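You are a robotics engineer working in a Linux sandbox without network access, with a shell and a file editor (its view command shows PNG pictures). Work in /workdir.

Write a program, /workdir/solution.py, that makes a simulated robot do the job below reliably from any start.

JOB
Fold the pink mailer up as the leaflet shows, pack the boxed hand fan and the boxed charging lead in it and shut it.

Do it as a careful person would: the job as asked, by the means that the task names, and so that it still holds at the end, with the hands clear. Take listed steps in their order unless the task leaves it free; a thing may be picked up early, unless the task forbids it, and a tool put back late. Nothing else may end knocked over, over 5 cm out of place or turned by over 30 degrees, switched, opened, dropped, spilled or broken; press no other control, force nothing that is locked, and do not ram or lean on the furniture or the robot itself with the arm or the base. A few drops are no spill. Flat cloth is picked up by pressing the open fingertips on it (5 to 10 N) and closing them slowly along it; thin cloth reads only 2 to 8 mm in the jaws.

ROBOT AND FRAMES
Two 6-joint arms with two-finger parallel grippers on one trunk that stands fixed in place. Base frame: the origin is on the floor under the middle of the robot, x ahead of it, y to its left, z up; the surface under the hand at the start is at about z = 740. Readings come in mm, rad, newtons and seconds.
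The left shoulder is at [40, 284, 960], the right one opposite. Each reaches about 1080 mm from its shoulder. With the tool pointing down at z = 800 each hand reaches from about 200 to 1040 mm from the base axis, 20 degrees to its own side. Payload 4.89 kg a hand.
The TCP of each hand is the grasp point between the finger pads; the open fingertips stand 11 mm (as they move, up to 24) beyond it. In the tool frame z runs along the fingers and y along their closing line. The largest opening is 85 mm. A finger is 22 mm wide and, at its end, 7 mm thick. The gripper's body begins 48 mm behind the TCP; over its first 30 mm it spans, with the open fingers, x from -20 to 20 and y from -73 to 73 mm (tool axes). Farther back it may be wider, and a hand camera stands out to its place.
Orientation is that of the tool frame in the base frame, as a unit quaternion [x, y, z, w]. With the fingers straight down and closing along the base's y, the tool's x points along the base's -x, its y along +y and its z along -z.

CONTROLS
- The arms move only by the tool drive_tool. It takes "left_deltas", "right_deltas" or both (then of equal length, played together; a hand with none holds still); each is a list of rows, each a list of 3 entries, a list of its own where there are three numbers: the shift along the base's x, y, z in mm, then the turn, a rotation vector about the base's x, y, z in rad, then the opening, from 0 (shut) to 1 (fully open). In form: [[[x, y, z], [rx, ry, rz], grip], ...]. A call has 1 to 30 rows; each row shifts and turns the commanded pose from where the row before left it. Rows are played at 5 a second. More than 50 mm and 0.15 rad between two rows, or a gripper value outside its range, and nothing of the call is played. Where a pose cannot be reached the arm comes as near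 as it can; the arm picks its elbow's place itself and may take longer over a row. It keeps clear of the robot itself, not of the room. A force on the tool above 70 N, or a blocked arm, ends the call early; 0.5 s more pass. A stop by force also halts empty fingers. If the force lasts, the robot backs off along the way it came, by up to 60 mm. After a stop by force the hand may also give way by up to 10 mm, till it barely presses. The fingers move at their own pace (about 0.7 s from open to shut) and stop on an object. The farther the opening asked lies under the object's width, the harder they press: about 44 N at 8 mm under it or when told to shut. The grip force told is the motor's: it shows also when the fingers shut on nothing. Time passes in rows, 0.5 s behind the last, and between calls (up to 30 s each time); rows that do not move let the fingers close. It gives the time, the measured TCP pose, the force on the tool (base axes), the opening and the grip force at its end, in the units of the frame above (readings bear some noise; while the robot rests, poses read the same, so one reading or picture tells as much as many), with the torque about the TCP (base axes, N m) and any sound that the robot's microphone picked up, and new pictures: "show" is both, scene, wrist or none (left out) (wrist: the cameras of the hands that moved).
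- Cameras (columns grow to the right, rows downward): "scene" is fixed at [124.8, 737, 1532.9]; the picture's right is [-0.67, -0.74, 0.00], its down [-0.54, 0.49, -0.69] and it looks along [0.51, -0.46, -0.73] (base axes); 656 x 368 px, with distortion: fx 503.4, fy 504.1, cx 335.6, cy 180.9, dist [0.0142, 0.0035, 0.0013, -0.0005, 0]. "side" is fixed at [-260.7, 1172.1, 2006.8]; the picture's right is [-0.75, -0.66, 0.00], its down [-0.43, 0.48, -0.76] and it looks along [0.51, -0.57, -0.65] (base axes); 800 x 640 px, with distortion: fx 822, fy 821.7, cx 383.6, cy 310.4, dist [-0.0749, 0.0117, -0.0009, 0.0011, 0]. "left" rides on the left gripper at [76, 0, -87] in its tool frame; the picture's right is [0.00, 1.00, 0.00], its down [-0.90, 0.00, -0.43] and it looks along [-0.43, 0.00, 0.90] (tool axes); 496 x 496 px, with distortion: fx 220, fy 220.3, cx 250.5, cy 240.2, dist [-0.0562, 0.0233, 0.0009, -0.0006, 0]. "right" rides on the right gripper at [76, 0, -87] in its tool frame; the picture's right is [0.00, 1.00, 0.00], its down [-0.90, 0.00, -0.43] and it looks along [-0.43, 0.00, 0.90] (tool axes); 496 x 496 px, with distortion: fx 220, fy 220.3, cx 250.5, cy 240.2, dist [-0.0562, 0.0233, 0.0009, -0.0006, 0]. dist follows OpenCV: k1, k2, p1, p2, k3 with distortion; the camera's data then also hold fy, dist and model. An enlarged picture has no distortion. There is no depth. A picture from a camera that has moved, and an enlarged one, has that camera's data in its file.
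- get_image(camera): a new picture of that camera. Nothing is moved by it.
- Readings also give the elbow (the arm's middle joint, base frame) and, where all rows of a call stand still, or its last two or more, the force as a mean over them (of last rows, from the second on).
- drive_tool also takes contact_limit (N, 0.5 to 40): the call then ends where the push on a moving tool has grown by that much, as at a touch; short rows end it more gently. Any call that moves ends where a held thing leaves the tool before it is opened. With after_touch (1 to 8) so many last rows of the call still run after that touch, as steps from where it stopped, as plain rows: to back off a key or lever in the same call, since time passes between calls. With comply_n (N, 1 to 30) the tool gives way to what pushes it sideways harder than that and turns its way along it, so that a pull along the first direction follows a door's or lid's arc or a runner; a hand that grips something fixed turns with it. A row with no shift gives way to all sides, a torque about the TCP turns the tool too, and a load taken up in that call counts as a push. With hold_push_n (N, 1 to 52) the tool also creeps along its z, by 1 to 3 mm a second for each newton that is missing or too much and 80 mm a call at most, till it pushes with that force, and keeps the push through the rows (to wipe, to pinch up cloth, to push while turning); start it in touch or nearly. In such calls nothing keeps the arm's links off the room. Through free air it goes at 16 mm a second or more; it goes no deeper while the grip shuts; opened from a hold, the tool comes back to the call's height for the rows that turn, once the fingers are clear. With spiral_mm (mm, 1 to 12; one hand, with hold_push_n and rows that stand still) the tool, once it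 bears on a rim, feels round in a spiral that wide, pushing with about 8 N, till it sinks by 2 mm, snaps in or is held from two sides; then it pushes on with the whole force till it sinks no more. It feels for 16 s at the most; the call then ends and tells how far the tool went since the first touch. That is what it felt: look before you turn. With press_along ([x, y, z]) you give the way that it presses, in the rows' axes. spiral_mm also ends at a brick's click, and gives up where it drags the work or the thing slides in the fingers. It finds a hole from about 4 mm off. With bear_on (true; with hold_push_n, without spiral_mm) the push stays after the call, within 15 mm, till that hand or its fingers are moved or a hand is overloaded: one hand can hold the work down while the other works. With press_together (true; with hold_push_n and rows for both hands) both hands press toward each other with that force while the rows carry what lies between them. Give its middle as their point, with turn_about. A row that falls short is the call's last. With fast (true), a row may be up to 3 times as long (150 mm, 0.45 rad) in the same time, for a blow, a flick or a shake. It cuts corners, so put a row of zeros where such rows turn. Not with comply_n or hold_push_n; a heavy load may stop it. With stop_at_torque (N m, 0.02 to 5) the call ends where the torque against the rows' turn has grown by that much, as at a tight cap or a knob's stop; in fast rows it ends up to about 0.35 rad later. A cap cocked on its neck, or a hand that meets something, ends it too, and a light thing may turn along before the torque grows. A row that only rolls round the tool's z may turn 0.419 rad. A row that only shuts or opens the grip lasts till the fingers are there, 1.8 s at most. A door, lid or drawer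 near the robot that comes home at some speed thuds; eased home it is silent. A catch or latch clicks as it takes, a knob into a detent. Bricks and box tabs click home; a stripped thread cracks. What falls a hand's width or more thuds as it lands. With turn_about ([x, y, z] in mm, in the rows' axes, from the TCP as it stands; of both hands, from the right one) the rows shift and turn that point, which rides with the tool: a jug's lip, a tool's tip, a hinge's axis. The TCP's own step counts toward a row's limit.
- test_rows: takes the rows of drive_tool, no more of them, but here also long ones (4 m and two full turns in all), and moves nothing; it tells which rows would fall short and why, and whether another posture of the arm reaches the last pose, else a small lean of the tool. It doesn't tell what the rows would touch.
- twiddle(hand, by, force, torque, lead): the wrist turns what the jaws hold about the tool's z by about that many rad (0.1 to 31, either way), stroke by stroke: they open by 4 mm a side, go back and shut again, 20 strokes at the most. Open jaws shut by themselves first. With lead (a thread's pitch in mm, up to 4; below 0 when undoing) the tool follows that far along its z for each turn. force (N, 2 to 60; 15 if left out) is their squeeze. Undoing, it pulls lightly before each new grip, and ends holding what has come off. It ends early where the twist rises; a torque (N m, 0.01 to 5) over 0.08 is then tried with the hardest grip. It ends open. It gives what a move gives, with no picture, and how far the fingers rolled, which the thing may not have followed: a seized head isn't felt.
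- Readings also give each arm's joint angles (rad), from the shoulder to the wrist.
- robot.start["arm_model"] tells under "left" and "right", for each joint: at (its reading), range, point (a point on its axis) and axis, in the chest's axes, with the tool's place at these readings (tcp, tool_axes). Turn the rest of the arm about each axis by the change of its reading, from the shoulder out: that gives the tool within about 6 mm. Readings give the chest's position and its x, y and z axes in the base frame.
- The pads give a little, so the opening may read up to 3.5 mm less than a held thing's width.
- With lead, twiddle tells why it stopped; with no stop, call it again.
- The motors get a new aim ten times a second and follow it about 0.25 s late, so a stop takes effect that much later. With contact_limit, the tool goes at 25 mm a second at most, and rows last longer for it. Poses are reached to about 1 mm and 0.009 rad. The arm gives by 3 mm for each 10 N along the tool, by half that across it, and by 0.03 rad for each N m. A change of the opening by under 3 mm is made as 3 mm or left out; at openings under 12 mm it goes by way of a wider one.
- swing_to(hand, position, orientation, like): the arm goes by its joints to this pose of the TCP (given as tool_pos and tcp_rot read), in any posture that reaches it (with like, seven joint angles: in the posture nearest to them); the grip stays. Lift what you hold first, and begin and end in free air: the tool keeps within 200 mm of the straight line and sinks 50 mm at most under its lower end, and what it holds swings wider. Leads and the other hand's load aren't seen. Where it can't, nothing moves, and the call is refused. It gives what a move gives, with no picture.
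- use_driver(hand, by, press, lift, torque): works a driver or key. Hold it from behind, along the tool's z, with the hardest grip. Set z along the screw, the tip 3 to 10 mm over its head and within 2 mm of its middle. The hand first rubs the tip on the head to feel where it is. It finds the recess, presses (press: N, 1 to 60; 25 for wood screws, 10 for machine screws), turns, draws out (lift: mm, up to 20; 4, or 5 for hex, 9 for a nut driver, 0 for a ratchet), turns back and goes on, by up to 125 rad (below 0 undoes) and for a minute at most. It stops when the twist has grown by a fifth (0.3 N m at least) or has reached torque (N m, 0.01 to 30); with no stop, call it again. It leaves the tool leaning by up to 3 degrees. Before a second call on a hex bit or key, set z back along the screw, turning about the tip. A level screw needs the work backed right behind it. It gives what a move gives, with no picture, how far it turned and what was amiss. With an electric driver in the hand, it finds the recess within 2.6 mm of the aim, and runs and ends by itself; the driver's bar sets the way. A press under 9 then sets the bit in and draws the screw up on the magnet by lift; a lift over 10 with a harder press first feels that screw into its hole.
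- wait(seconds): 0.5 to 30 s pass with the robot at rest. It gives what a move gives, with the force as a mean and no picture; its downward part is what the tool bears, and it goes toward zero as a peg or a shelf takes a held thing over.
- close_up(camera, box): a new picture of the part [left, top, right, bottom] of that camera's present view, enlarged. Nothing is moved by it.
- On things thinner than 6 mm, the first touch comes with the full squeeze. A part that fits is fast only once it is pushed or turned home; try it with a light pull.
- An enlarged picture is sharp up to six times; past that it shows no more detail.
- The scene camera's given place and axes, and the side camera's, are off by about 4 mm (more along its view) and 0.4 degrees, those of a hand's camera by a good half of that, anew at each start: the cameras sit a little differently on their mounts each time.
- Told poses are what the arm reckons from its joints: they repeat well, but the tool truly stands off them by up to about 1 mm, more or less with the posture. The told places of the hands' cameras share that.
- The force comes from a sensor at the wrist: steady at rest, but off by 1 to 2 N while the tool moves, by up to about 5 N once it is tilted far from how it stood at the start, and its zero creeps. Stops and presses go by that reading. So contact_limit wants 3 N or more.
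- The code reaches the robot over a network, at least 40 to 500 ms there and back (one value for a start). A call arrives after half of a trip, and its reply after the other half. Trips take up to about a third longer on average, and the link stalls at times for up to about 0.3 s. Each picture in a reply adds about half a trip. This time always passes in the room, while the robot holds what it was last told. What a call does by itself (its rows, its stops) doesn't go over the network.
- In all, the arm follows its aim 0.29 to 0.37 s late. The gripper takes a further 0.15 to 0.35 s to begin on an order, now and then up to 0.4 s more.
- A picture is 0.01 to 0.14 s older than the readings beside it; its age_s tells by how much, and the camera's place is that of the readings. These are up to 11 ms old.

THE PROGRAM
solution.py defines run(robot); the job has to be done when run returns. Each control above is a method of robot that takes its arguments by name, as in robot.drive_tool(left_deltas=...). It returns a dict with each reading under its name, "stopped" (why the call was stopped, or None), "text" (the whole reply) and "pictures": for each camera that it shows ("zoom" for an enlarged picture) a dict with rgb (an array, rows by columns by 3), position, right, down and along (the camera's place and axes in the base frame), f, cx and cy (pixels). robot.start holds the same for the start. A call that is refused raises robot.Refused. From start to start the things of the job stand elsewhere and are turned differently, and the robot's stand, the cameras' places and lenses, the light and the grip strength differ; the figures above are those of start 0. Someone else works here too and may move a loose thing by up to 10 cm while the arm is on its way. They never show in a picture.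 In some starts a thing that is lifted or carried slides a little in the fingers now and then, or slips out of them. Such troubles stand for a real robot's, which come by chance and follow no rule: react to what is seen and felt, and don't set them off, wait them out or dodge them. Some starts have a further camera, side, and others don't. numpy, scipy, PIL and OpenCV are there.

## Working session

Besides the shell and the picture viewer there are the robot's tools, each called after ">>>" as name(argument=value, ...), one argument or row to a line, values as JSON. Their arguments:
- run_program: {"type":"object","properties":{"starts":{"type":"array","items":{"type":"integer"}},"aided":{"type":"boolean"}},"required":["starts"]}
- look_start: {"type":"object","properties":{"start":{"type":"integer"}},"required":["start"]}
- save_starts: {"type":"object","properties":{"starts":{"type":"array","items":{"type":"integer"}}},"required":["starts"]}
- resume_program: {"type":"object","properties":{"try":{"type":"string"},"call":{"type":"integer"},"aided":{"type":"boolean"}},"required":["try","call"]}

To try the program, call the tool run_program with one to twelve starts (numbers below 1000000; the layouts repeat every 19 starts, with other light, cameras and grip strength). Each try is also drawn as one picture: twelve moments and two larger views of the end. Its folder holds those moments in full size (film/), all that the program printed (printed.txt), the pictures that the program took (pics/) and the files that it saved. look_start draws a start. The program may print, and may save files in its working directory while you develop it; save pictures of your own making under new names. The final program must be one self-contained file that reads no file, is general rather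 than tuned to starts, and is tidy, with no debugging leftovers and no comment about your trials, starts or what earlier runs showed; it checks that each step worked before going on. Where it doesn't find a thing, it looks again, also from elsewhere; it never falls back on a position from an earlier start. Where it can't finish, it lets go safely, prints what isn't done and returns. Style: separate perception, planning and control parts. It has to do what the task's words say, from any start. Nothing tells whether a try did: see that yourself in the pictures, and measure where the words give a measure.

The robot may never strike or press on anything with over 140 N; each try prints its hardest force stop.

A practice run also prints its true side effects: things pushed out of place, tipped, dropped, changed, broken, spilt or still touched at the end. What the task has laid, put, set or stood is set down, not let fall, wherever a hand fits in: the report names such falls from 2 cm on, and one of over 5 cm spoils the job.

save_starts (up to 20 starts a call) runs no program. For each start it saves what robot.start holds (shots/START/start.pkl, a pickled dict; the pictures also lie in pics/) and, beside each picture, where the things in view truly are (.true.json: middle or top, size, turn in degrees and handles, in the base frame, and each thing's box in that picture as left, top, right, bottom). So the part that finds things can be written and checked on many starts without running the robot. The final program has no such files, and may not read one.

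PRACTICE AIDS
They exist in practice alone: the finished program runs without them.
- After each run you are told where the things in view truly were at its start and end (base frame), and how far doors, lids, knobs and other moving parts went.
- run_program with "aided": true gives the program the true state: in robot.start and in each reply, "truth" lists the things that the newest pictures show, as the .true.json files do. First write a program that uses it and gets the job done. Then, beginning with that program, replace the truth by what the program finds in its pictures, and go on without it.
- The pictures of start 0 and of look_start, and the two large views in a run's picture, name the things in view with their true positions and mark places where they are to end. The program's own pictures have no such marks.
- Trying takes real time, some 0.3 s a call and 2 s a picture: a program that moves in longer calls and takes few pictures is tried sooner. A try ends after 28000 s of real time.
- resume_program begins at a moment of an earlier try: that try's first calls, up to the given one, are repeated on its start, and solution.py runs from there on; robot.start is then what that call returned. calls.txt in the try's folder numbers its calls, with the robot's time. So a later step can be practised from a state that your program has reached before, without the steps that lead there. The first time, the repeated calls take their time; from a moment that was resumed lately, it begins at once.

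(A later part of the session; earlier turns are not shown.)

```bash
cd /workdir/dev; sed -n 441,900p f/p3.py
```

```text
            arms.go(RIGHT, wing(91, -6, 0))
        arms.grip(0.6, RIGHT)
        arms.go(RIGHT, wing(91, -6, 0.6, 70), perch(cell.box, RIGHT, along_x=True))
        cell.expect({"front": 88, "back": 88, "lid": -6})
        cell.look("back", "lid", "front")
        if min(cell.mailer["front"], cell.mailer["back"]) > 83 and cell.mailer["lid"] < 3:
            return
    raise Failure("the front and back walls don't stand square")


def fold_all_ears(cell):
    fold_ears(cell, LEFT)
    hold_side_flap(cell, LEFT)
    let_go(cell, RIGHT)
    fold_ears(cell, RIGHT)
    square_walls(cell)


def lift_side_flap(cell, side):
    """Lifts a side flap past upright and lets it spring back, so that a finger fits behind it."""
    def finger(angle, drop, tilt=3, grip=1.0):
        point = [side * (HALF_X + 146 * cos(angle)), 0, CARD / 2 + 146 * sin(angle) - drop]
        return tips_at(cell.box, point, jaws_along_x(side, tilt), grip, [side, 0, 0])

    pry(cell, side, [side * 262, 0, 0], [side, 0, 0], FRONTWARD, edge_arc([RIM, 72], 54))
    cell.arms.go(side, *[finger(angle, 15) for angle in (8, 14, 20, 30, 40, 50)],
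                 finger(60, 18, 3, 0.8), finger(70, 18, 3, 0.7), finger(80, 20, 6, 0.6),
                 finger(90, 20, 9, 0.5), finger(100, 20, 12, 0.5))
    cell.arms.go(side, *[finger(angle, 16, 12, 0.5) for angle in (90, 75, 60, 45)])


def roll_side_flap(cell, side, folds):
    """Pushes the flap up with the back of one finger and rolls its end in, the other finger outside.

    The finger strokes toward the free edge as it rolls, which bends the rim's first crease too.
    """
    def finger(wall, rim, inner, tilt, along, grip=0.7, off=CARD / 2):
        angle = wall + rim + inner
        x = HALF_X + SIDE_WALL * cos(wall) + RIM * cos(wall + rim) + along * cos(angle) + off * sin(angle)
        z = CARD / 2 + SIDE_WALL * sin(wall) + RIM * sin(wall + rim) + along * sin(angle) - off * cos(angle)
        point = [side * x, -4, max(z, 62 if wall < 80 else 0)]
        return tips_at(cell.box, point, jaws_along_x(side, tilt), grip, [-side, 0, 0], behind=5)

    beyond = finger(*folds, 45, 105, off=15)
    cell.arms.go(side, shifted(beyond, UP * 40), beyond, finger(*folds, 45, 50, off=12))
    for stages in ([(55, 10, 25, 35, 46), (75, 12, 26, 30, 36), (88, 22, 30, 30, 38)],
                   [(91, 42, 34, 30, 44), (91, 62, 38, 25, 49), (91, 85, 42, 12, 52, 0.6)]):
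        cell.arms.go(side, *[finger(*stage) for stage in stages], step=15)


def lock_side_wall(cell, side):
    """Squeezes the rolled wall together and presses its tabs into their slots. True if they click.

    It presses first with a light squeeze, which keeps the tabs over the slots, and then with none.
    """
    arms, box, clicks = cell.arms, cell.box, cell.arms.clicks
    lowering = ((42, 0.5), (34, 0.42), (24, 0.42), (14, 0.42))
    arms.go(side, *[outside_wall(box, side, *stage) for stage in lowering for _ in range(2)])
    arms.go(side, *[outside_wall(box, side, 14, grip) for grip in (0.32, 0.22, 0.14) for _ in range(3)])
    for grip in (0, 0.095):
        arms.go(side, *[astride_wall(box, side, 14, grip)] * 4)
    for grip in (0.095, 0.135):
        for height in range(4, -18, -3):
            arms.go(side, *[astride_wall(box, side, height, grip)] * 2)
            if arms.force(side)[2] > (24 if arms.clicks > clicks else 38):
                break
    arms.wait(4)
    arms.grip(0.25, side, rows=4)
    arms.go(side, astride_wall(box, side, 20, 0.25))
    return arms.clicks > clicks


def fold_side_wall(cell, side):
    """Raises, rolls over and locks one side wall. The hand ends pinching it."""
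    arms, panels = cell.arms, [f"{NAME[side]} {part}" for part in ("wall", "rim", "inner")]

    def wall_angle(*expected):
        arms.go(side, perch(cell.box, side, along_x=True))
        cell.expect(dict(zip(panels, expected)))
        cell.look(panels[0], panels[2])
        return cell.mailer[panels[0]]

    def ease(stages):
        arms.go(side, *[outside_wall(cell.box, side, *stage) for stage in stages], step=20, swing=0.06)

    for _ in range(ATTEMPTS + 2):
        lift_side_flap(cell, side)
        if wall_angle(35, 2, 16) > 22:
            break
    else:
        raise Failure(f"the {NAME[side]} side flap could not be lifted")
    roll_side_flap(cell, side, [cell.mailer[name] for name in panels])
    stays_up = False
    for _ in range(ATTEMPTS):
        if (lock_side_wall(cell, side) or stays_up) and pinch(cell, RIM + CARD, side):
            cell.expect({**dict.fromkeys(panels, 90), "front": 89, "back": 89})
            cell.busy.add(side)
            return
        way_out = ((30, 0.42), (48, 0.6, 20), (52, 0.8, 30), (55, 1, 35), (45, 1, 35, 105), (120, 1, 35, 105))
        ease(way_out)
        stays_up = wall_angle(45, 50, 60) > 80
        ease(way_out[:0:-1])
    raise Failure(f"the {NAME[side]} side wall doesn't lock")


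def fold_side_walls(cell):
    fold_side_wall(cell, RIGHT)
    let_go(cell, LEFT)
    cell.arms.go(LEFT, tips_at(cell.box, [-235, -10, 110], jaws_along_y(LEFT), 1))
    fold_side_wall(cell, LEFT)
    for side in SIDES:
        let_go(cell, side)
    cell.arms.play({side: [perch(cell.box, side, along_x=True)] for side in SIDES})
    cell.look("lid")


# ---- Packing -----------------------------------------------------------------------------------


def travel(cell, target, **options):
    """Takes the right hand to a target, round the open lid."""
    return cell.arms.go(RIGHT, *round_the_lid(cell.box, cell.arms.aim[RIGHT], target), **options)


def carton_views(cell, *sides):
    return [view.tell_cartons(cell.mailer) for view in cell.views(*sides)]


def sight_carton(cell, carton):
    """Looks for a carton from high up."""
    for offset in LOOKOUTS:
        travel(cell, overview(RIGHT, offset))
        fit = find(carton, carton_views(cell, RIGHT), 0, 90) or find(carton, carton_views(cell, LEFT), 0, 90)
        if fit:
            cell.goods[carton] = fit.state
            return
    raise Failure(f"the {carton.name} was not found")


def inspect_carton(cell, carton):
    """Finds out how a carton lies, by looking at it from two sides. Returns its state."""
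    for _ in range(ATTEMPTS + 1):
        views = []
        for target in viewpoints(cell.box, Frame.of(cell.goods[carton]).origin):
            travel(cell, target)
            views += carton_views(cell, RIGHT)
        fit = locate_tumbled(carton, cell.goods[carton], views)
        if fit.convincing:
            cell.goods[carton] = fit.state
            return fit.state
        sight_carton(cell, carton)
    raise Failure(f"the {carton.name} can't be made out in the pictures")


def pick_up(cell, carton, grasp):
    """Grips a carton, if it still lies where it did, and lifts it. Returns whether it came along."""
    arms, state = cell.arms, cell.goods[carton]
    target = holding(grasp, grasp.seat, grasp.opening)
    near = shifted(target, -25 * target.axes[:, 2])
    travel(cell, upright_over(near, 100))
    fit = refine(carton, state, dict.fromkeys(PLACE, 2), carton_views(cell, RIGHT), (4, 3))
    if not fit.convincing or np.abs(carton.corners(fit.state) - carton.corners(state)).max() > 8:
        return False
    arms.go(RIGHT, shifted(near, UP * 25))
    if not arms.go(RIGHT, near, target, contact_limit=8):
        return False
    arms.grip(0, RIGHT, rows=7)
    x, y, _ = grasp.seat.origin
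    seat = Frame.of({"x": x, "y": y, "z": CARRY_HEIGHT, "yaw": grasp.seat.yaw})
    x, y, _ = cell.box.local(seat.origin)
    if abs(x) < HALF_X and abs(y) < HALF_Y:
        seat = cell.box @ Frame([x, -8, CARRY_HEIGHT])
    return carry(cell, carton, within_reach(RIGHT, holding(grasp, seat)), step=20)


def carry(cell, carton, *targets, **options):
    """Moves the carton in the right hand, noting where it gets to. Returns whether it is still held."""
    arms = cell.arms
    gap = arms.gap(RIGHT)
    if gap < carton.size.min() - 4:
        return False
    arms.go(RIGHT, *targets, carrying=True, **options)
    cell.goods[carton] = {**cell.goods[carton], **dict(zip("xy", arms.aim[RIGHT].position))}
    return "held thing" not in str(arms.reply["stopped"]) and arms.gap(RIGHT) > gap - 4


def put_in(cell, carton, grasp, descent):
    """Lowers the held carton into the mailer through (Y, Z, tilt). Returns whether it got to the floor."""
    def over_floor(x, y, z, tilt=0.0):
        return holding(grasp, cell.box @ Frame([x, y, z], turn([1, 0, 0], -tilt)))

    entry = over_floor(np.clip(cell.box.local(grasp.seat.origin)[0], 0, 280), -15, CARRY_HEIGHT)
    if not carry(cell, carton, *round_the_lid(cell.box, cell.arms.aim[RIGHT], entry)):
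        return False
    cell.look(sides=(LEFT,))
    way = [over_floor(0, *point) for point in descent]
    return (carry(cell, carton, over_floor(0, -8, CARRY_HEIGHT), way[0])
            and carry(cell, carton, *way[1:], step=5, contact_limit=5)
            and cell.arms.aim[RIGHT].position[2] - way[-1].position[2] < 18)


def put_aside(cell, carton, grasp):
    """Sets the held carton down flat beside the mailer, to be taken afresh."""
    others = {shape: state for shape, state in cell.goods.items() if shape is not carton}
    seat = spare_seat(cell.box, carton, cell.room.edge, cell.room.clearance(others))
    high, low, down = (holding(grasp, seat @ Frame(UP * z)) for z in (CARRY_HEIGHT, 40, -5))
    lifted = shifted(cell.arms.aim[RIGHT], UP * (high.position - cell.arms.aim[RIGHT].position))
    if carry(cell, carton, lifted, *round_the_lid(cell.box, lifted, high), low):
        carry(cell, carton, down, step=5, contact_limit=5)


def release(cell, grasp):
    """Opens the right hand just enough, and takes it up."""
    arms = cell.arms
    loose = max(arms.gap(RIGHT), grasp.width) / JAW + 0.12
    arms.grip(np.clip(loose, arms.aim[RIGHT].grip, 1), RIGHT, rows=6)
    near = shifted(arms.aim[RIGHT], -25 * arms.aim[RIGHT].axes[:, 2])
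    arms.go(RIGHT, within_reach(RIGHT, near), upright_over(near, 80))


def pack(cell, carton, height, descent):
    """Puts a carton into the mailer. One that slips, even into the mailer, is taken again and set down."""
    set_down = False
    for _ in range(4 * ATTEMPTS):
        cell.look(sides=(LEFT,))
        state = inspect_carton(cell, carton)
        others = {shape: where for shape, where in cell.goods.items() if shape is not carton}
        stowed = is_stowed(cell.box, carton, state)
        if stowed and set_down:
            return
        grasp = plan_grasp(carton, state, height, {MAILER: cell.mailer, **others})
        if grasp is None:
            if stowed:
                return
            make_room_to_pack(cell)
            continue
        held = pick_up(cell, carton, grasp)
        set_down = held and abs(grasp.lean) < 20 and put_in(cell, carton, grasp, descent)
        if held and not set_down:
            put_aside(cell, carton, grasp)
        release(cell, grasp)
    raise Failure(f"the {carton.name} could not be put into the mailer")


def make_room_to_pack(cell):
    travel(cell, overview(RIGHT, LOOKOUTS[0]))
    slide(cell, PACKING_SITE, (-HALF_X + RIM / 2, -15), jaws_along_x(LEFT), RIM + CARD)
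    cell.arms.go(LEFT, perch(cell.box, LEFT, along_x=True))


def find_goods(cell):
    for carton in (LEAD, FAN):
        sight_carton(cell, carton)
    make_room_to_pack(cell)


def pack_lead(cell):
    """Sets the lead down in the middle of the mailer and pushes it toward the back wall."""
    def push(y, z):
        return tips_at(cell.box, [np.clip((low[0] + high[0]) / 2, -25, 25), y, z], jaws_along_x(RIGHT), 0.6)

    pack(cell, LEAD, 4, [(0, 88, 0), (0, 0, 0)])
    for _ in range(ATTEMPTS + 1):
        low, high = extent(cell.box, LEAD, cell.goods[LEAD])
        if low[1] > 7:
            return
        start = np.clip(low[1] - 19, -51, -15)
        cell.arms.go(RIGHT, push(-15, 130), push(start, 90))
        if cell.arms.go(RIGHT, push(start, 8), contact_limit=6):
            cell.arms.go(RIGHT, push(1, 8), step=10)
        cell.arms.go(RIGHT, push(-12, 25), push(-15, 100))
        cell.look(sides=(LEFT,))
        inspect_carton(cell, LEAD)
    raise Failure("the boxed charging lead leaves no room for the fan")


def pack_fan(cell):
    """Sets the fan down in front of the lead, tilted so that the fingers clear the front wall."""
    pack(cell, FAN, 20, [(-5, 85, 0), (-16, 34, 12), (-20, 26, 12), (-20, 5, 12)])


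# ---- Shutting ----------------------------------------------------------------------------------


def bend_tuck_flap(cell):
    """Bends the tuck flap far over while the left hand holds the mailer by its side wall."""
    arms = cell.arms

    def on_wall(height, grip):
        return tips_at(cell.box, [-HALF_X + RIM / 2, -15, height], jaws_along_x(LEFT), grip)

    for _ in range(ATTEMPTS):
        cell.approach(RIGHT, lambda box: perch(box, RIGHT), "lid")
        box, lid, tuck = cell.box, cell.mailer["lid"], cell.mailer["tuck"]
        above = tips_at(box, [90, -20, 295], jaws_along_y(RIGHT, 30), 0.7)
        arms.play({LEFT: [on_wall(110, 0.5), on_wall(100, 0.5)],
                   RIGHT: [above, tuck_target(box, lid, tuck, 0.7, 60)]})
        astride = {LEFT: [on_wall(48, 0.5)], RIGHT: [tuck_target(box, lid, tuck, 0)._replace(grip=0.7)]}
        held = (arms.play(astride, contact_limit=BUMP)
                and pinch(cell, RIM + CARD, LEFT) and pinch(cell, CARD, RIGHT))
        if held:
            arms.go(RIGHT, *[tuck_target(box, -5 - angle / 5.5, angle, 0) for angle in range(15, 116, 10)])
            arms.wait(5)
            arms.go(RIGHT, *[tuck_target(box, -8 - extra / 3, 65 + extra, 0) for extra in range(40, -1, -10)])
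            held = arms.gap(RIGHT) > 1
        arms.grip(0.45, LEFT, RIGHT)
        arms.play({LEFT: [on_wall(110, 0.5), perch(box, LEFT, along_x=True)],
                   RIGHT: [shifted(arms.aim[RIGHT], -60 * arms.aim[RIGHT].axes[:, 2]),
                           tips_at(box, [180, -50, 250], jaws_along_y(RIGHT, 25), 0.6)]})
        if held:
            cell.expect({"lid": -8, "tuck": 65})
            return
    raise Failure("the tuck flap could not be gripped")


def fold_wings(cell):
    """Both hands fold the wings in and lower the lid till the wings are between the side walls."""
    arms = cell.arms

    def both(*stages):
        arms.play({side: [wing_target(cell.box, side, *stage) for stage in stages] for side in SIDES})

    for _ in range(ATTEMPTS):
        arms.play({side: [tips_at(cell.box, [side * 175, -20, 228], jaws_along_y(side, 10), 0.6)]
                   for side in SIDES})
        cell.look("lid", "left wing", "right wing")
        lid, wings = cell.mailer["lid"], {side: cell.mailer[f"{NAME[side]} wing"] for side in SIDES}
        arms.play({side: [wing_target(cell.box, side, lid, wings[side], 0.6, 75)] for side in SIDES})
        astride = {side: [wing_target(cell.box, side, lid, wings[side], 0)._replace(grip=0.6)]
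                   for side in SIDES}
        if arms.play(astride, contact_limit=BUMP) and pinch(cell, CARD, LEFT, RIGHT):
            both(*[(min(lid, 10), wing, 0) for wing in np.linspace(min(wings.values()), 96, 9)])
            both(*[(angle, 96, 0) for angle in np.linspace(min(lid, 10), 47, 9)])
            if min(map(arms.gap, SIDES)) > 1:
                return
        arms.grip(0.4, LEFT, RIGHT)
        arms.play({side: [shifted(arms.aim[side], -70 * arms.aim[side].axes[:, 2])] for side in SIDES})
    raise Failure("the wings could not be folded in")


def leave_wing(cell, side):
    off = wing_target(cell.box, side, 47, 96, 0.2, 70)
    cell.arms.grip(0.2, side)
    cell.arms.go(side, off, tips_at(cell.box, [side * 190, -70, 190], jaws_along_y(side, 10), 0.2))


def push_lid(cell, *stages):
    """Takes the right hand through the stages' targets. Returns False as soon as the lid resists."""
    for stage in stages:
        cell.arms.go(RIGHT, *[target for target in stage for _ in range(2)])
        if cell.arms.force(RIGHT)[2] > 18:
            return False
    return True


def steer_tuck_flap(cell):
    """The right hand takes the lid over from the wings and starts the tuck flap behind the front wall."""
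    box = cell.box
    leave_wing(cell, RIGHT)
    cell.arms.go(RIGHT, tips_at(box, [150, -40, 215], jaws_along_y(RIGHT), 0.9),
                 cap_target(box, 47, 60, 50), cap_target(box, 47, 60))
    leave_wing(cell, LEFT)
    stages = ([(47, 70), (47, 80), (48, 90), (49, 100), (50, 110)], [(55, 110), (60, 110)], [(66, 108)])
    return push_lid(cell, *[[cap_target(box, *folds) for folds in stage] for stage in stages],
                    [press_target(box, *stage) for stage in ((66, 20), (66, 20), (72, 15))])


def press_lid(cell):
    if push_lid(cell, *[[press_target(cell.box, *stage)] for stage in ((80, 10), (86, 5), (93, 5))]):
        cell.arms.wait(8)


def shut_lid(cell):
    """Folds the wings in, steers the tuck flap in and presses the lid home, then looks across it."""
    arms, flaps = cell.arms, ("tuck", "left wing", "right wing")
    for _ in range(ATTEMPTS):
        if cell.mailer["lid"] > 55:
            arms.go(RIGHT, shifted(press_target(cell.box, 80, 10), UP * 80))
            press_lid(cell)
        else:
            fold_wings(cell)
            if steer_tuck_flap(cell):
                press_lid(cell)
        arms.rise(RIGHT, 100)
        arms.play({side: [perch(cell.box, side), low_perch(cell.box, side)] for side in SIDES})
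        cell.expect(dict.fromkeys(("lid", *flaps), 90))
        cell.look("lid", *flaps)
        tucked = all(cell.mailer[name] > 75 for name in flaps)
        if tucked and cell.mailer["lid"] > 85:
            return
        if not tucked and cell.mailer["lid"] > 55:
            break
        arms.go(RIGHT, perch(cell.box, RIGHT))
    raise Failure("the lid doesn't stay shut with its flaps inside")


def clear_hand(cell, side):
    """Sets down what a hand may be carrying, opens its fingers and takes it up."""
    arms = cell.arms
    if arms.aim[side].grip == 0 and arms.gap(side) > 15:
        down = shifted(arms.aim[side], UP * (TABLE_Z + 20 - arms.aim[side].position[2]))
        arms.go(side, down, step=5, contact_limit=5, carrying=True)
    arms.grip(np.clip(arms.gap(side) / JAW + 0.2, arms.aim[side].grip, 1), side)
    back = shifted(arms.aim[side], -70 * arms.aim[side].axes[:, 2])
    arms.go(side, within_reach(side, back), within_reach(side, shifted(back, UP * 40)))


STEPS = (
    ("find the mailer", survey),
    ("fold the front wall up", fold_front_wall),
    ("make room to fold", lambda cell: slide(cell, FOLDING_SITE, (-40, -HALF_Y), jaws_along_y(LEFT), CARD)),
    ("fold the back wall up", fold_back_wall),
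    ("fold the ears in", fold_all_ears),
    ("roll the side walls over", fold_side_walls),
    ("find the goods", find_goods),
    ("pack the boxed charging lead", pack_lead),
    ("pack the boxed hand fan", pack_fan),
    ("bend the tuck flap", bend_tuck_flap),
    ("shut the lid", shut_lid),
)


def run(robot):
    cell = Cell(robot)
    for index, (_, step) in enumerate(STEPS):
        try:
            step(cell)
        except (Failure, robot.Refused) as error:
            print(f"Stopped: {error}. Not done: {'; '.join(name for name, _ in STEPS[index:])}.")
            break
    else:
        print("The mailer is folded, packed and shut.")
    for side in SIDES:
        try:
            clear_hand(cell, side)
        except (Failure, robot.Refused) as error:
            print(f"The {NAME[side]} hand could not be taken clear: {error}.")
```

```bash
cd /workdir/dev; cat lg.sh; cat harness.py; cat vl.py; ls ../runs/056_start304; tail -5 ../runs/056_start304/printed.txt; W=220 bash lg.sh 056_start304 1 104
```

```text
# lg.sh RUNGLOB [from [to]]
f=$(ls -d /workdir/runs/$1* | tail -1)/log.txt
awk -v a=${2:-0} -v b=${3:-9999} '/^#/{n=substr($1,2)+0} n>=a&&n<=b' $f | sed -E 's/ +/ /g; s/\[ /[/g' | cut -c1-${W:-220}


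# ======== DEV HARNESS ========
import sys, pickle, base64, time as _time, traceback
np.set_printoptions(precision=1, suppress=True, linewidth=200)
_LOG=open('log.txt','w')
def log(*a): print(*a,file=_LOG); _LOG.flush()
_N={'front wall':'front','back wall':'back','lid':'lid','tuck flap':'tuck'}
for _s in ('left','right'): _N.update({f'{_s} front ear':f'{_s} front ear',f'{_s} back ear':f'{_s} back ear',f'{_s} lid wing':f'{_s} wing',f'{_s} outer wall':f'{_s} wall',f'{_s} wall top':f'{_s} rim',f'{_s} inner wall':f'{_s} inner'})
def _ab(k): return {'front':'F','back':'B','lid':'L','tuck':'T'}.get(k) or k[0]+{'wing':'G'}.get(k.split()[1],k.split()[1][0].upper())
def _callers():
    f=sys._getframe(1); out=[]
    while f:
        if f.f_globals is globals() and f.f_lineno<_END and f.f_code.co_name not in ('go','play','send','rise','grip','wait','bear_down','<lambda>','<listcomp>','views','view','both','ease'): out.append(f'{f.f_code.co_name}:{f.f_lineno}')
        f=f.f_back
    return out
class Spy:
    def __init__(s,robot,n):
        s.r=robot; s.start=robot.start; s.Refused=robot.Refused; s.n=n; s.m={}; s.items={}; s.told={}; s.cell=None; s.shots=[]; s.all=[]; s.fresh=set()
        s.note(s.start)
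    def note(s,o):
        for t in o.get('truth') or []:
            n=t['name']
            if n=='pink mailer': s.m.update(x=t['centre'][0],y=t['centre'][1],yaw=t['yaw'],z=t['centre'][2],tilt=t['tilt'])
            elif n[12:] in _N: s.m[_N[n[12:]]]=t['now']; s.fresh.add(_N[n[12:]])
            elif n.startswith(('boxed','mailer leaf')): s.items[n]=t
    def changes(s):
        out=[]
        for k,v in s.m.items():
            if abs(v-s.told.get(k,0))>=1.5: s.told[k]=v; out.append(f'{_ab(k) if k in _N.values() else k}={v:.0f}')
        for k,t in s.items.items():
            v=np.array([*t['centre'],t['yaw'],t['tilt']])
            if np.abs(v-s.told.get(k,0)).max()>2: s.told[k]=v; out.append(f'{k.split()[-1]}{v.astype(int)}')
        return ' '.join(out)
    def __getattr__(s,name):
        def call(**k):
            o=getattr(s.r,name)(**k); s.n+=1; s.note(o)
            if name=='get_image': s.shots.append((s.n,k['camera'])); s.all.append(s.shots[-1]); return o
            c=_callers(); ch=s.changes()
            ex={a:b for a,b in o.items() if not a.startswith(('left_','right_','chest','left joints','right joints','stopped in')) and a not in('stops so far','text','time','truth','pictures') and b is not None}
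            if name=='wait' and k['seconds']<1 and not ch and not ex: return o
            st=s.m if 'x' in s.m else s.cell and s.cell.mailer
            box=Frame.of({a:st[a] for a in PLACE}) if st else TABLE; H=[]
            for h in ('left','right'):
                if h+'_deltas' in k:
                    R=Rotation.from_quat(o[h+'_tcp_rot']).as_matrix(); g=o[h+'_finger_gap']
                    H.append(f"{h[0].upper()}{box.local(o[h+'_tool_pos']+R[:,2]*tip_length(min(1,max(0,g/85)))).round().astype(int)}{(o[h+'_wrist_force']@box.axes).round().astype(int)}g{g:.1f}")
            log(f"#{s.n} {o['time']:.0f}",c[0] if c else '',*H,ch,*(['!!',str(ex)[:150]] if ex and not (c and 'contact_limit' in k and 'pry' in c[0]) else []))
            return o
        return call
_REC=dict(looks=[],states=[],sights=[])
def _save(): pickle.dump(_REC,open('rec.pkl','wb'))
def _snapshot(cell,name):
    room=cell.room and (cell.room.edge,np.packbits(cell.room.blocked>0).tobytes())
    _REC['states'].append(dict(n=cell.robot.n,name=name,mailer=cell.mailer and {k:float(v) for k,v in cell.mailer.items()},goods={k.name:{a:float(b) for a,b in v.items()} for k,v in cell.goods.items()},room=room and (float(room[0]),room[1]),
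        mounts={k:v.tolist() for k,v in cell.mounts.items()},busy=set(cell.busy),gains={k:v.tolist() for k,v in cell.gains.items()},aim={k:(v[0].tolist(),v[1].tolist(),float(v[2])) for k,v in cell.arms.aim.items()},m=dict(cell.robot.m))); _save()
def _restore(cell,d):
    cell.mailer=d['mailer']; cell.goods={s:d['goods'][s.name] for s in (FAN,LEAD) if s.name in d['goods']}; cell.busy=d['busy']; cell.gains={k:np.array(v) for k,v in d['gains'].items()}
    cell.room=Room.__new__(Room); cell.room.edge=d['room'][0]; cell.room.blocked=np.unpackbits(np.frombuffer(d['room'][1],np.uint8)).reshape(Room.SIZE)
    cell.mounts={k:np.array(v) for k,v in d['mounts'].items()}; cell.arms.aim={k:Target(np.array(v[0]),np.array(v[1]),v[2]) for k,v in d['aim'].items()}
    cell.robot.m={**d['m'],**cell.robot.m}
def _traced(f,name):
    def g(cell,*a,**k):
        log(f'== {name}',*[x for x in a if isinstance(x,int)],f'after #{cell.robot.n}'); _snapshot(cell,name); return f(cell,*a,**k)
    return g
for _f in ('fold_ears','square_walls','fold_side_wall','roll_side_flap','fold_wings','pick_up','tuck_in'):
    if _f in globals(): globals()[_f]=_traced(globals()[_f],_f)
STEPS=tuple((n,_traced(f,n)) for n,f in STEPS)
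_refine=refine; _fits=[]
def refine(*a,**k):
    f=_refine(*a,**k); _fits.append(f); return f
_look=Cell.look
def _look2(s,*checked,**k):
    spy=s.robot; spy.shots.clear(); _fits.clear(); spy.fresh.clear(); before=dict(s.mailer); t=_time.process_time()
    try: return _look(s,*checked,**k)
    finally:
        f=_fits[-1]; m=spy.m
        _REC['looks'].append(dict(shots=list(spy.shots),by=_callers()[:2],before=before,after=dict(f.state),checked=checked,truth=dict(m),fresh=set(spy.fresh),mounts={a:b.copy() for a,b in s.mounts.items()})); _save()
        log(f'  look#{spy.n}',_callers()[0],f'x{len(_fits)} n{f.matched} s{f.share:.2f}',np.array([f.state[a]-(m.get(a) or before[a]) for a in PLACE]),*[f"{_ab(a)}={f.state[a]:.0f}"+(f"/{m[a]:.0f}"+'?'*(a not in spy.fresh) if a in m else '') for a in checked],f'{_time.process_time()-t:.1f}s')
Cell.look=_look2
def _sighted(f):
  def g(cell,shape,*a,**k):
    spy=cell.robot; first=len(spy.all); before=cell.goods.get(shape); t0=_time.process_time()
    try: return f(cell,shape,*a,**k)
    finally:
        st=cell.goods.get(shape); t=spy.items.get(shape.name); _REC['sights'].append(dict(shots=spy.all[first:],by=f.__name__,before=before,shape=shape.name,after=st,truth=t,mailer=dict(cell.mailer),mounts={a:b.copy() for a,b in cell.mounts.items()})); _save()
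        F=[x for x in _fits if x.state is st]
        if st: log(f'  sight#{spy.n}',shape.name.split()[-1],f.__name__[0]+str(len(spy.all)-first),cell.box.local(Frame.of(st).origin),np.array([(st['yaw']-cell.mailer['yaw']+90)%180-90,st['pitch'],st['roll']]),t and Frame.of(st).origin-t['centre'],*[f'n{x.matched} s{x.share:.2f}' for x in F],f'{_time.process_time()-t0:.1f}s')
  return g
sight_carton=_sighted(sight_carton); inspect_carton=_sighted(inspect_carton)
_DROPS=[]; _carry=carry
def carry(cell,carton,*targets,**k):
    if _DROPS and _DROPS[0][0] is carton and len(targets)==2 and 'put_in' in _callers()[0] and not k and abs(cell.box.local(targets[0].position)[0])<40 and cell.arms.gap(RIGHT)>14:
        _,x,y=_DROPS.pop(0); log('== test drop',x,y,f'after #{cell.robot.n}')
        if _carry(cell,carton,shifted(targets[0],cell.box.axes@[x,y,0])): cell.arms.grip(1,RIGHT); cell.arms.rise(RIGHT,60); cell.arms.grip(0,RIGHT)
        return False
    return _carry(cell,carton,*targets,**k)
def drops(*d): return (('drops',lambda cell:_DROPS.extend(d)),)
_run=run; _Cell=Cell
def run(robot):
    global Cell, STEPS
    state=_STATE and pickle.loads(base64.b64decode(_STATE)); spy=Spy(robot,state['n'] if state else 0)
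    def make(r):
        spy.cell=_Cell(r)
        if state: _restore(spy.cell,state)
        return spy.cell
    Cell=make; STEPS=eval(_STEPS); _run(spy)
_lock=lock_side_wall; _HALF=[]
def lock_side_wall(cell,side):
    if not _HALF: return _lock(cell,side)
    if _HALF.pop(0): _lock(cell,side); return False
    arms,box=cell.arms,cell.box
    arms.go(side,*[outside_wall(box,side,*s) for s in ((42,.5),(34,.42),(24,.42),(16,.42),(16,.32),(16,.22)) for _ in range(3)]); arms.go(side,astride_wall(box,side,20,0.25)); return False
def half(*a): return (('half',lambda cell:_HALF.extend(a)),)
_FOOL=[]; _approach=Cell.approach
def _approach2(s,*a):
    _approach(s,*a); by=sys._getframe(1).f_code.co_name+' '+sys._getframe(2).f_code.co_name
    if _FOOL and _FOOL[0][0] in by:
        _,dx,dy=_FOOL.pop(0); log('== test fool',dx,dy,f'after #{s.robot.n}'); s.expect({'x':s.mailer['x']+dx,'y':s.mailer['y']+dy})
        s.arms.go(a[0],shifted(s.arms.aim[a[0]],[dx,dy,0]))
Cell.approach=_approach2
def fool(*a): return (('fool',lambda cell:_FOOL.extend(a)),)
_SHORT=[]; _press=press_lid
def press_lid(cell):
    if not _SHORT: return _press(cell)
    a=_SHORT.pop(0); push_lid(cell,[press_target(cell.box,80,10)],[press_target(cell.box,a,5)]); cell.arms.wait(8)
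def short(*a): return (('short',lambda cell:_SHORT.extend(a)),)
_DUD=[]; _pry=pry
def pry(cell,*a):
    if _DUD and _DUD.pop(0): log('== test dud',f'after #{cell.robot.n}'); return _pry(cell,*a[:5],8.0)
    return _pry(cell,*a)
def dud(*a): return (('dud',lambda cell:_DUD.extend(a)),)
"""vl.py RUN CALL.. : overlay of looks / sights"""
import pickle,glob,sys,json
from PIL import Image
exec(''.join(open(f'/workdir/dev/f/p{i}.py').read() for i in range(4)))
np.set_printoptions(precision=1,suppress=True,linewidth=200)
def pic(d,n,c):
    G=[int(l.split()[0]) for l in open(d+'/calls.txt') if 'get_image' in l]; F=sorted(glob.glob(d+'/pics/*.png'),key=lambda f:int(f.split('/')[-1].split('_')[0]))
    f=F[G.index(n)-len(G)]; assert c in f.split('/')[-1],(f,n,c)
    p=json.load(open(f[:-3]+'json')); p['rgb']=np.array(Image.open(f).convert('RGB')); return p
def gains(d,c):
    g=pickle.load(open(d+'/rec.pkl','rb'))['states'][-1].get('gains')
    return np.array(g[-1 if c=='left' else 1]) if g else white_balance(pic(d,3 if c=='left' else 4,c))
def load(d,L): return [View(pic(d,n,c),L['mounts'][-1 if c=='left' else 1].copy(),gains(d,c)).tell_cartons(L.get('mailer') or L['after']) for n,c in L['shots']]
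def cls(v):
    o=np.full(v.rgb.shape,170,np.uint8)
    for m,c in ((v.colour[FAN],(255,255,255)),(v.dark,(0,0,0)),(v.green,(0,120,0)),(v.pink,(255,120,200)),(v.blue,(0,60,255)),(v.orange,(255,140,0))): o[m]=c
    return o
def draw(v,shape,state,classes=False):
    im=cls(v) if classes else np.uint8(v.rgb.clip(0,255)).copy()
    if state is None: return im
    fr=shape.frames(state); P=v.project(placed(fr,outline(shape,fr,v.camera().origin,4))); n=unit(P[:,1]-P[:,0]); e=find_edges(shape,v,P[:,0],n,3)
    for p,x in zip(P[:,0],e):
        if np.isfinite(p[0]) and np.abs(p).max()<2000: cv2.circle(im,tuple(int(a) for a in p.round()),1,(0,0,255) if abs(x)<1.5 else (255,255,0),-1)
    return im
def sheet(ims,nx=4,path='/workdir/pics/a.png',size=None):
    nx=min(nx,len(ims))
    if size: ims=[cv2.resize(i,(size,size),interpolation=cv2.INTER_AREA) for i in ims]
    while len(ims)%nx: ims.append(0*ims[0])
    Image.fromarray(np.vstack([np.hstack(ims[i:i+nx]) for i in range(0,len(ims),nx)])).save(path)
if __name__=='__main__':
    d=sorted(glob.glob(f'/workdir/runs/{sys.argv[1]}*'))[-1]; R=pickle.load(open(d+'/rec.pkl','rb')); ims=[]
    for a in sys.argv[2:]:
        L=[l for l in R['looks']+R['sights'] if any(n==int(a.strip('c')) for n,_ in l['shots'])][0]; shape={FAN.name:FAN,LEAD.name:LEAD}.get(L.get('shape'),MAILER)
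        L=dict(L,shots=[s for s in L['shots'] if 0<=int(a.strip('c'))-s[0]<2])
        ims+=[draw(v,shape,L['after'],'c' in a) for v in load(d,L)]
    sheet(ims,size=400 if len(ims)>2 else None)
calls.txt
film
film.png
log.txt
pics
printed.txt
rec.pkl
solution.py
Stopped: the front and back walls don't stand square. Not done: fold the ears in; roll the side walls over; find the goods; pack the boxed charging lead; pack the boxed hand fan; bend the tuck flap; shut the lid.
#1 2 survey:1044 L[-215 17 371][-1 0 0]g85.3 R[168 188 370][0 0 -1]g85.3 x=576 y=110 yaw=-114 z=741 fan[637 -236 758 93 0] lead[762 -195 749 73 0] leaflet[804 544 873 -82 0]
#5 9 survey:1051 L[-144 -20 170][-1 0 0]g85.3 R[111 94 170][0 0 0]g85.3 
== fold the front wall up after #8
#9 13 fold_front_wall:1175 L[-141 -34 190][0 0 -1]g85.3 
#10 15 approach:1034 R[51 79 71][-1 1 0]g85.3 
 look#13 approach:1035 x1 n423 s0.91 [0.2 0.6 -0.4] 0.1s
#14 20 hold_down:1071 R[50 80 10][-1 1 1]g85.3 
#15 22 hold_down:1072 R[50 80 7][3 -4 34]g85.5 
 look#18 hold_down:1074 x1 n370 s0.93 [0.2 0.6 -0.4] 0.1s
#19 26 approach:1034 L[-42 -105 92][0 0 0]g85.3 
 look#22 approach:1035 x1 n223 s0.94 [0.4 0.3 -0.4] 0.1s
#23 30 pry:1135 L[-41 -104 7][0 0 0]g85.3 
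#24 33 pry:1137 L[-41 -104 2][-1 1 1]g85.3 
#25 35 pry:1143 L[-41 -99 1][0 -6 4]g85.5 
#26 36 pry:1146 L[-41 -98 1][0 -13 6]g85.5 
#27 38 pry:1147 L[-41 -78 52][-1 -11 5]g85.5 F=43
#28 39 pry:1148 L[-40 -104 6][0 0 0]g85.3 F=16
#29 43 fold_front_wall:1189 L[-40 25 35][-1 -12 14]g85.5 lF=-21 F=146 rF=-21
#30 52 fold_front_wall:1191 lF=-36 F=149 rF=-36
#31 55 fold_front_wall:1192 L[-139 -34 190][0 0 -1]g85.3 lF=-17 F=88 rF=-17
 look#34 fold_front_wall:1195 x1 n325 s0.86 [0.6 -0.3 -0.5] F=88/88 0.2s
#35 58 let_go:1088 R[51 81 89][-1 0 0]g85.3 
#37 62 fold_front_wall:1198 R[270 -2 190][-1 0 0]g85.3 
== make room to fold after #37
#38 64 approach:1034 L[-40 -66 109][0 0 0]g51.2 
 look#41 approach:1035 x1 n370 s0.85 [0.9 -0.9 -0.5] 0.1s
#42 69 slide:1108 L[-39 -65 52][0 0 0]g51.2 
#43 72 pinch:1095 L[-39 -67 48][1 -1 0]g2.9 F=90
#44 75 slide:1111 L[-39 -66 48][1 0 1]g2.9 x=564 y=125 yaw=-90
#45 78 let_go:1087 L[-39 -66 49][0 0 0]g34.1 F=88
#46 79 let_go:1088 L[-39 -66 92][0 0 0]g34.1 
 look#50 slide:1115 x1 n344 s0.81 [1. -0.1 -0.3] 0.1s
== fold the back wall up after #50
#51 84 approach:1034 R[214 -1 70][0 0 0]g85.3 
 look#54 approach:1035 x1 n311 s0.82 [0.5 0.4 -0.3] 0.1s
#55 89 hold_down:1071 R[215 -1 9][0 0 0]g85.3 
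#56 90 hold_down:1072 R[214 -1 5][1 -8 35]g85.5 
 look#59 hold_down:1074 x1 n147 s0.69 [1.1 0.2 -0.3] 0.1s
#60 95 approach:1034 L[31 305 93][0 0 -1]g85.3 
 look#63 approach:1035 x1 n179 s0.88 [0.9 0.8 -0.2] 0.2s
#64 99 pry:1135 L[29 304 6][0 0 0]g85.3 
#65 102 pry:1137 L[30 305 1][0 0 1]g85.3 
#66 104 pry:1143 L[31 298 2][0 5 0]g85.3 
#67 105 pry:1146 L[29 297 1][0 10 0]g85.5 
#68 108 pry:1147 L[31 269 76][0 0 0]g85.3 T=11
#69 110 pry:1148 L[30 307 6][0 0 0]g85.3 
#70 110 fold_back_wall:1222 L[30 306 4][0 -1 -1]g85.3 
#71 112 fold_back_wall:1223 L[31 298 3][0 0 0]g85.3 
#72 118 fold_back_wall:1227 L[29 -111 218][0 0 0]g85.3 L=50 B=82 T=20
#73 121 fold_back_wall:1229 L[29 -104 175][2 -2 0]g0.0 B=94 T=18
#74 123 fold_back_wall:1230 L[30 36 48][1 0 2]g0.0 L=28 B=125 T=13
#75 124 fold_back_wall:1235 L[29 23 36][2 10 25]g0.0 lB=-7 F=85 rB=-7 L=18 B=142
#76 133 fold_back_wall:1236 lB=-28 F=83 rB=-28 L=7 B=148
#77 135 fold_back_wall:1237 L[30 90 55][2 -2 0]g0.0 lB=-12 rB=-12 L=22 B=92
#78 139 fold_back_wall:1238 L[-140 -32 185][0 0 0]g76.4 
 look#81 fold_back_wall:1240 x1 n188 s0.60 [0.3 0.3 0.1] B=95/92? L=17/22 F=83/83? 0.3s
== fold the ears in after #81
== fold_ears -1 after #81
#82 143 fold_ears:1259 L[-224 -18 109][1 -1 1]g0.0 
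#83 145 fold_ears:1262 L[-149 123 14][2 -1 2]g0.0 
#84 148 fold_ears:1263 L[-92 21 14][1 -1 1]g0.0 lB=119 B=86
#85 150 fold_ears:1265 L[-194 6 39][2 -1 1]g0.0 lB=60
#86 152 fold_ears:1262 L[-149 -122 14][1 -1 1]g0.0 
#87 155 fold_ears:1263 L[-93 -20 18][-2 -9 11]g0.0 lF=116 lB=73 F=87
#88 156 fold_ears:1265 L[-195 -4 39][2 -1 1]g0.0 lF=58 lB=60
#89 159 fold_ears:1266 L[-200 5 41][0 0 0]g74.1 
#90 162 fold_ears:1267 L[-57 5 42][-1 0 0]g73.6 lF=153 lB=155 F=79 L=24 B=76
#91 169 fold_ears:1268 
#92 173 fold_ears:1269 L[-55 5 33][0 0 0]g0.0 lF=90 lB=91 F=86
#93 175 fold_ears:1270 L[-139 -35 177][0 -1 -1]g0.0 
 look#96 fold_ears:1272 x1 n180 s0.80 [0.7 0.6 0. ] B=74/75? L=23/24 F=86/86? lB=91/91 lF=90/90 0.5s
#97 178 approach:1034 L[-215 2 69][1 -1 0]g85.3 
 look#100 approach:1035 x1 n208 s0.82 [0.4 0.2 0.1] 0.2s
#101 184 hold_down:1071 L[-214 1 8][1 -1 1]g85.3 
#102 185 hold_down:1072 L[-214 2 5][4 -7 35]g85.5 
#103 188 let_go:1088 R[214 0 90][0 0 0]g85.3 
== fold_ears 1 after #104
```

```bash
cd /workdir; for r in runs/056_start*; do echo "== $r"; grep -E "look#.*(square_walls|fold_back_wall|fold_ears|fold_side_walls|bend_tuck|approach.*L=)" $r/printed.txt | cut -c1-150; done
```

```text
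== runs/056_start215
== runs/056_start300
== runs/056_start301
== runs/056_start302
== runs/056_start303
== runs/056_start304
== runs/056_start305
== runs/056_start306
== runs/056_start307
== runs/056_start308
== runs/056_start313
== runs/056_start314
```

```bash
cd /workdir; for r in runs/05[136]_start*; do echo "== $r"; grep -E "look#.*(square_walls|fold_side_walls|approach.*L=)" $r/log.txt | sed -E 's/ +/ /g' | cut -c1-130; done
```

```text
== runs/051_start121
== runs/053_start205
 look#133 square_walls:1295 x1 n175 s0.92 [-0.1 0.2 -0.1] B=87/86? L=-7/-7? F=88/89? 0.4s
 look#214 fold_side_walls:1404 x1 n181 s0.89 [-0.5 -0.8 0.2] L=-6/-7? 0.3s
 look#327 approach:1025 x1 n234 s0.84 [-0.9 -0.5 0.1] L=-8/-8 0.3s
== runs/053_start206
 look#133 square_walls:1295 x1 n201 s0.93 [-1.2 -0.6 0.4] B=86/86? L=-6/-7? F=88/88? 0.9s
 look#221 fold_side_walls:1404 x1 n194 s0.88 [-0.1 -0.4 -0. ] L=-9/-7? 0.3s
 look#318 approach:1025 x1 n243 s0.85 [ 0.1 -0. -0.1] L=-12/-9 0.2s
== runs/053_start207
 look#133 square_walls:1295 x1 n200 s0.93 [-1.7 1.3 -0.2] B=87/72? L=-7/-8? F=87/88? 0.6s
 look#221 fold_side_walls:1404 x1 n200 s0.85 [-2. 0.3 -0.4] L=-6/-8? 0.2s
 look#318 approach:1025 x1 n246 s0.83 [-1.8 -0.1 -0. ] L=-9/-8 0.3s
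== runs/053_start208
 look#133 square_walls:1295 x1 n191 s0.91 [ 0. -0.7 0.2] B=86/87? L=-9/-7? F=88/89? 0.6s
 look#222 fold_side_walls:1404 x1 n213 s0.95 [ 0.1 -0.8 0.4] L=-9/-8? 0.3s
 look#334 approach:1025 x1 n239 s0.84 [-0.7 0.5 -0.1] L=-8/-8 0.2s
== runs/053_start209
 look#133 square_walls:1295 x1 n188 s0.90 [ 0.4 -0.4 -0. ] B=87/86? L=-7/-7? F=88/90? 0.6s
 look#219 fold_side_walls:1404 x1 n212 s0.95 [-0.6 -0.5 0.3] L=-7/-7? 0.3s
 look#316 approach:1025 x1 n250 s0.87 [ 0.3 -0.2 0.4] L=-9/-8 0.2s
== runs/053_start210
 look#133 square_walls:1295 x1 n204 s0.86 [-0.5 -0.9 0.2] B=86/87? L=-7/-7? F=87/88? 0.5s
 look#217 fold_side_walls:1404 x1 n212 s0.95 [0.2 0.3 0.2] L=-9/-8? 0.2s
 look#314 approach:1025 x1 n254 s0.88 [-0.5 -0.1 -0. ] L=-9/-8 0.3s
== runs/053_start211
 look#133 square_walls:1295 x1 n186 s0.93 [ 1. -1.7 0.2] B=86/86? L=-8/-7? F=87/90? 0.6s
 look#213 fold_side_walls:1404 x1 n207 s0.95 [ 0.8 -1. 0.1] L=-12/-8? 0.3s
 look#338 approach:1025 x1 n253 s0.89 [ 0.2 0.7 -0.2] L=-10/-8 0.2s
== runs/053_start213
 look#133 square_walls:1295 x1 n199 s0.94 [ 0.2 -0.4 0.3] B=87/87? L=-9/-7? F=87/88? 0.4s
 look#219 fold_side_walls:1404 x1 n207 s0.93 [-0.3 -0.9 -0.6] L=-10/-8? 0.3s
 look#316 approach:1025 x1 n254 s0.89 [-0.3 -0.1 -0.1] L=-11/-8 0.3s
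== runs/053_start215
 look#133 square_walls:1295 x1 n187 s0.93 [ 0. -0.3 0.2] B=87/86? L=-7/-7? F=87/89? 0.4s
 look#221 fold_side_walls:1404 x1 n208 s0.91 [-0.5 -0.2 0.4] L=-7/-7? 0.3s
== runs/053_start216
 look#133 square_walls:1295 x1 n191 s0.92 [ 0.4 -0.4 0.7] B=86/86? L=-7/-6? F=88/88? 0.5s
 look#219 fold_side_walls:1404 x1 n189 s0.92 [ 0.8 -0.2 -0. ] L=-9/-7? 0.2s
 look#316 approach:1025 x1 n246 s0.86 [0.3 0.5 0.4] L=-8/-7 0.2s
== runs/053_start217
 look#133 square_walls:1295 x1 n196 s0.92 [-0.6 -0.3 0.2] B=87/87? L=-7/-7? F=88/89? 0.6s
 look#218 fold_side_walls:1404 x1 n209 s0.93 [-0.3 0.4 0.2] L=-10/-8? 0.4s
 look#315 approach:1025 x1 n251 s0.88 [-0.6 0.6 -0.2] L=-11/-8 0.3s
== runs/053_start219
== runs/056_start215
 look#134 square_walls:1306 x1 n192 s0.93 [ 0. -0.5 -0.2] B=87/87? L=-7/-7? F=87/89? 0.3s
 look#224 fold_side_walls:1415 x1 n206 s0.90 [-0.3 -0.3 -0.2] L=-7/-8? 0.3s
 look#338 approach:1035 x1 n253 s0.85 [-0.1 -0.5 -0.3] L=-8/-8 0.2s
== runs/056_start300
 look#133 square_walls:1306 x1 n198 s0.87 [ 0.2 -1.2 0.3] B=86/87? L=-8/-7? F=88/89? 0.4s
 look#219 fold_side_walls:1415 x1 n213 s0.95 [ 0.1 -1. 0.3] L=-9/-8? 0.4s
 look#316 approach:1035 x1 n253 s0.88 [-0.1 -0.4 -0.2] L=-10/-8 0.2s
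== runs/056_start301
 look#133 square_walls:1306 x1 n201 s0.94 [-0.8 0.2 0. ] B=88/87? L=-7/-7? F=87/88? 0.3s
 look#222 fold_side_walls:1415 x1 n198 s0.86 [-1.4 0. 0.1] L=-6/-8? 0.4s
 look#319 approach:1035 x1 n247 s0.85 [-1.7 0.3 -0.1] L=-10/-9 0.2s
== runs/056_start302
 look#155 square_walls:1306 x1 n182 s0.90 [ 0.7 -0.2 0.1] B=88/85? L=-7/-6? F=88/90? 0.3s
 look#239 fold_side_walls:1415 x1 n173 s0.84 [-0.6 0.1 0.3] L=-8/-7? 0.2s
 look#336 approach:1035 x1 n244 s0.86 [0.1 0.9 0.1] L=-8/-7 0.2s
== runs/056_start303
 look#133 square_walls:1306 x1 n190 s0.91 [0.8 0.6 0.2] B=86/87? L=-4/-4? F=88/90? 0.3s
 look#216 fold_side_walls:1415 x1 n198 s0.93 [-0. 0.3 0.3] L=-5/-4? 0.3s
 look#313 approach:1035 x1 n242 s0.80 [ 0.7 1.3 -0.2] L=-5/-4 0.2s
== runs/056_start304
 look#133 square_walls:1306 x1 n192 s0.93 [ 0. -0.7 0.1] B=86/67? L=6/-4? F=88/89? 0.4s
 look#147 square_walls:1306 x1 n195 s0.94 [ 0.3 -0.6 0.2] B=86/88? L=5/-4? F=88/89? 0.4s
 look#161 square_walls:1306 x1 n194 s0.94 [ 0.4 -0.2 0.2] B=86/87? L=5/-4? F=88/89? 0.4s
== runs/056_start305
 look#133 square_walls:1306 x1 n197 s0.95 [-0.3 1.4 -0.5] B=88/86? L=-6/-7? F=87/88? 0.3s
 look#222 fold_side_walls:1415 x1 n204 s0.88 [-0.9 0.6 0.3] L=-6/-7? 0.2s
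 look#319 approach:1035 x1 n242 s0.92 [-1. -0. 0.1] L=-9/-8 0.2s
== runs/056_start306
 look#133 square_walls:1306 x1 n201 s0.94 [-1.2 0.1 0. ] B=87/68? L=-7/-8? F=88/89? 0.3s
 look#215 fold_side_walls:1415 x1 n182 s0.85 [-0.8 -0.1 0.1] L=-6/-8? 0.2s
 look#312 approach:1035 x1 n242 s0.86 [-1.5 -0.7 -0.3] L=-9/-8 0.2s
== runs/056_start307
 look#133 square_walls:1306 x1 n196 s0.96 [-0.6 0.1 -0.4] B=87/87? L=-7/-7? F=87/88? 0.3s
 look#220 fold_side_walls:1415 x1 n199 s0.85 [-0.8 0.2 0.6] L=-6/-7? 0.2s
 look#317 approach:1035 x1 n221 s0.85 [-0.8 -0.1 0.1] L=-9/-9 0.2s
== runs/056_start308
 look#133 square_walls:1306 x1 n194 s0.93 [-1.1 0.6 0.5] B=87/88? L=-7/-8? F=87/88? 0.4s
 look#221 fold_side_walls:1415 x1 n203 s0.86 [-1.3 0.5 -0.3] L=-6/-8? 0.3s
 look#318 approach:1035 x1 n237 s0.86 [-0.9 0.3 0. ] L=-9/-8 0.2s
== runs/056_start313
 look#133 square_walls:1306 x1 n199 s0.93 [ 1. -0.4 0.1] B=87/88? L=-5/-4? F=88/89? 0.3s
 look#221 fold_side_walls:1415 x1 n208 s0.94 [ 0.7 -0.3 0.2] L=-5/-4? 0.3s
 look#318 approach:1035 x1 n260 s0.87 [ 0.1 0.8 -0.6] L=-6/-4 0.2s
== runs/056_start314
 look#133 square_walls:1306 x1 n202 s0.94 [ 0. -0.2 0.3] B=87/86? L=-7/-7? F=87/88? 0.4s
 look#216 fold_side_walls:1415 x1 n204 s0.88 [-0.5 0.5 0.1] L=-7/-7? 0.2s
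 look#330 approach:1035 x1 n234 s0.85 [-0.6 -0. 0.1] L=-9/-8 0.2s
```

```bash
cd /workdir/dev; python3 vl.py 056_start304 147
```

```text
(no output)
```

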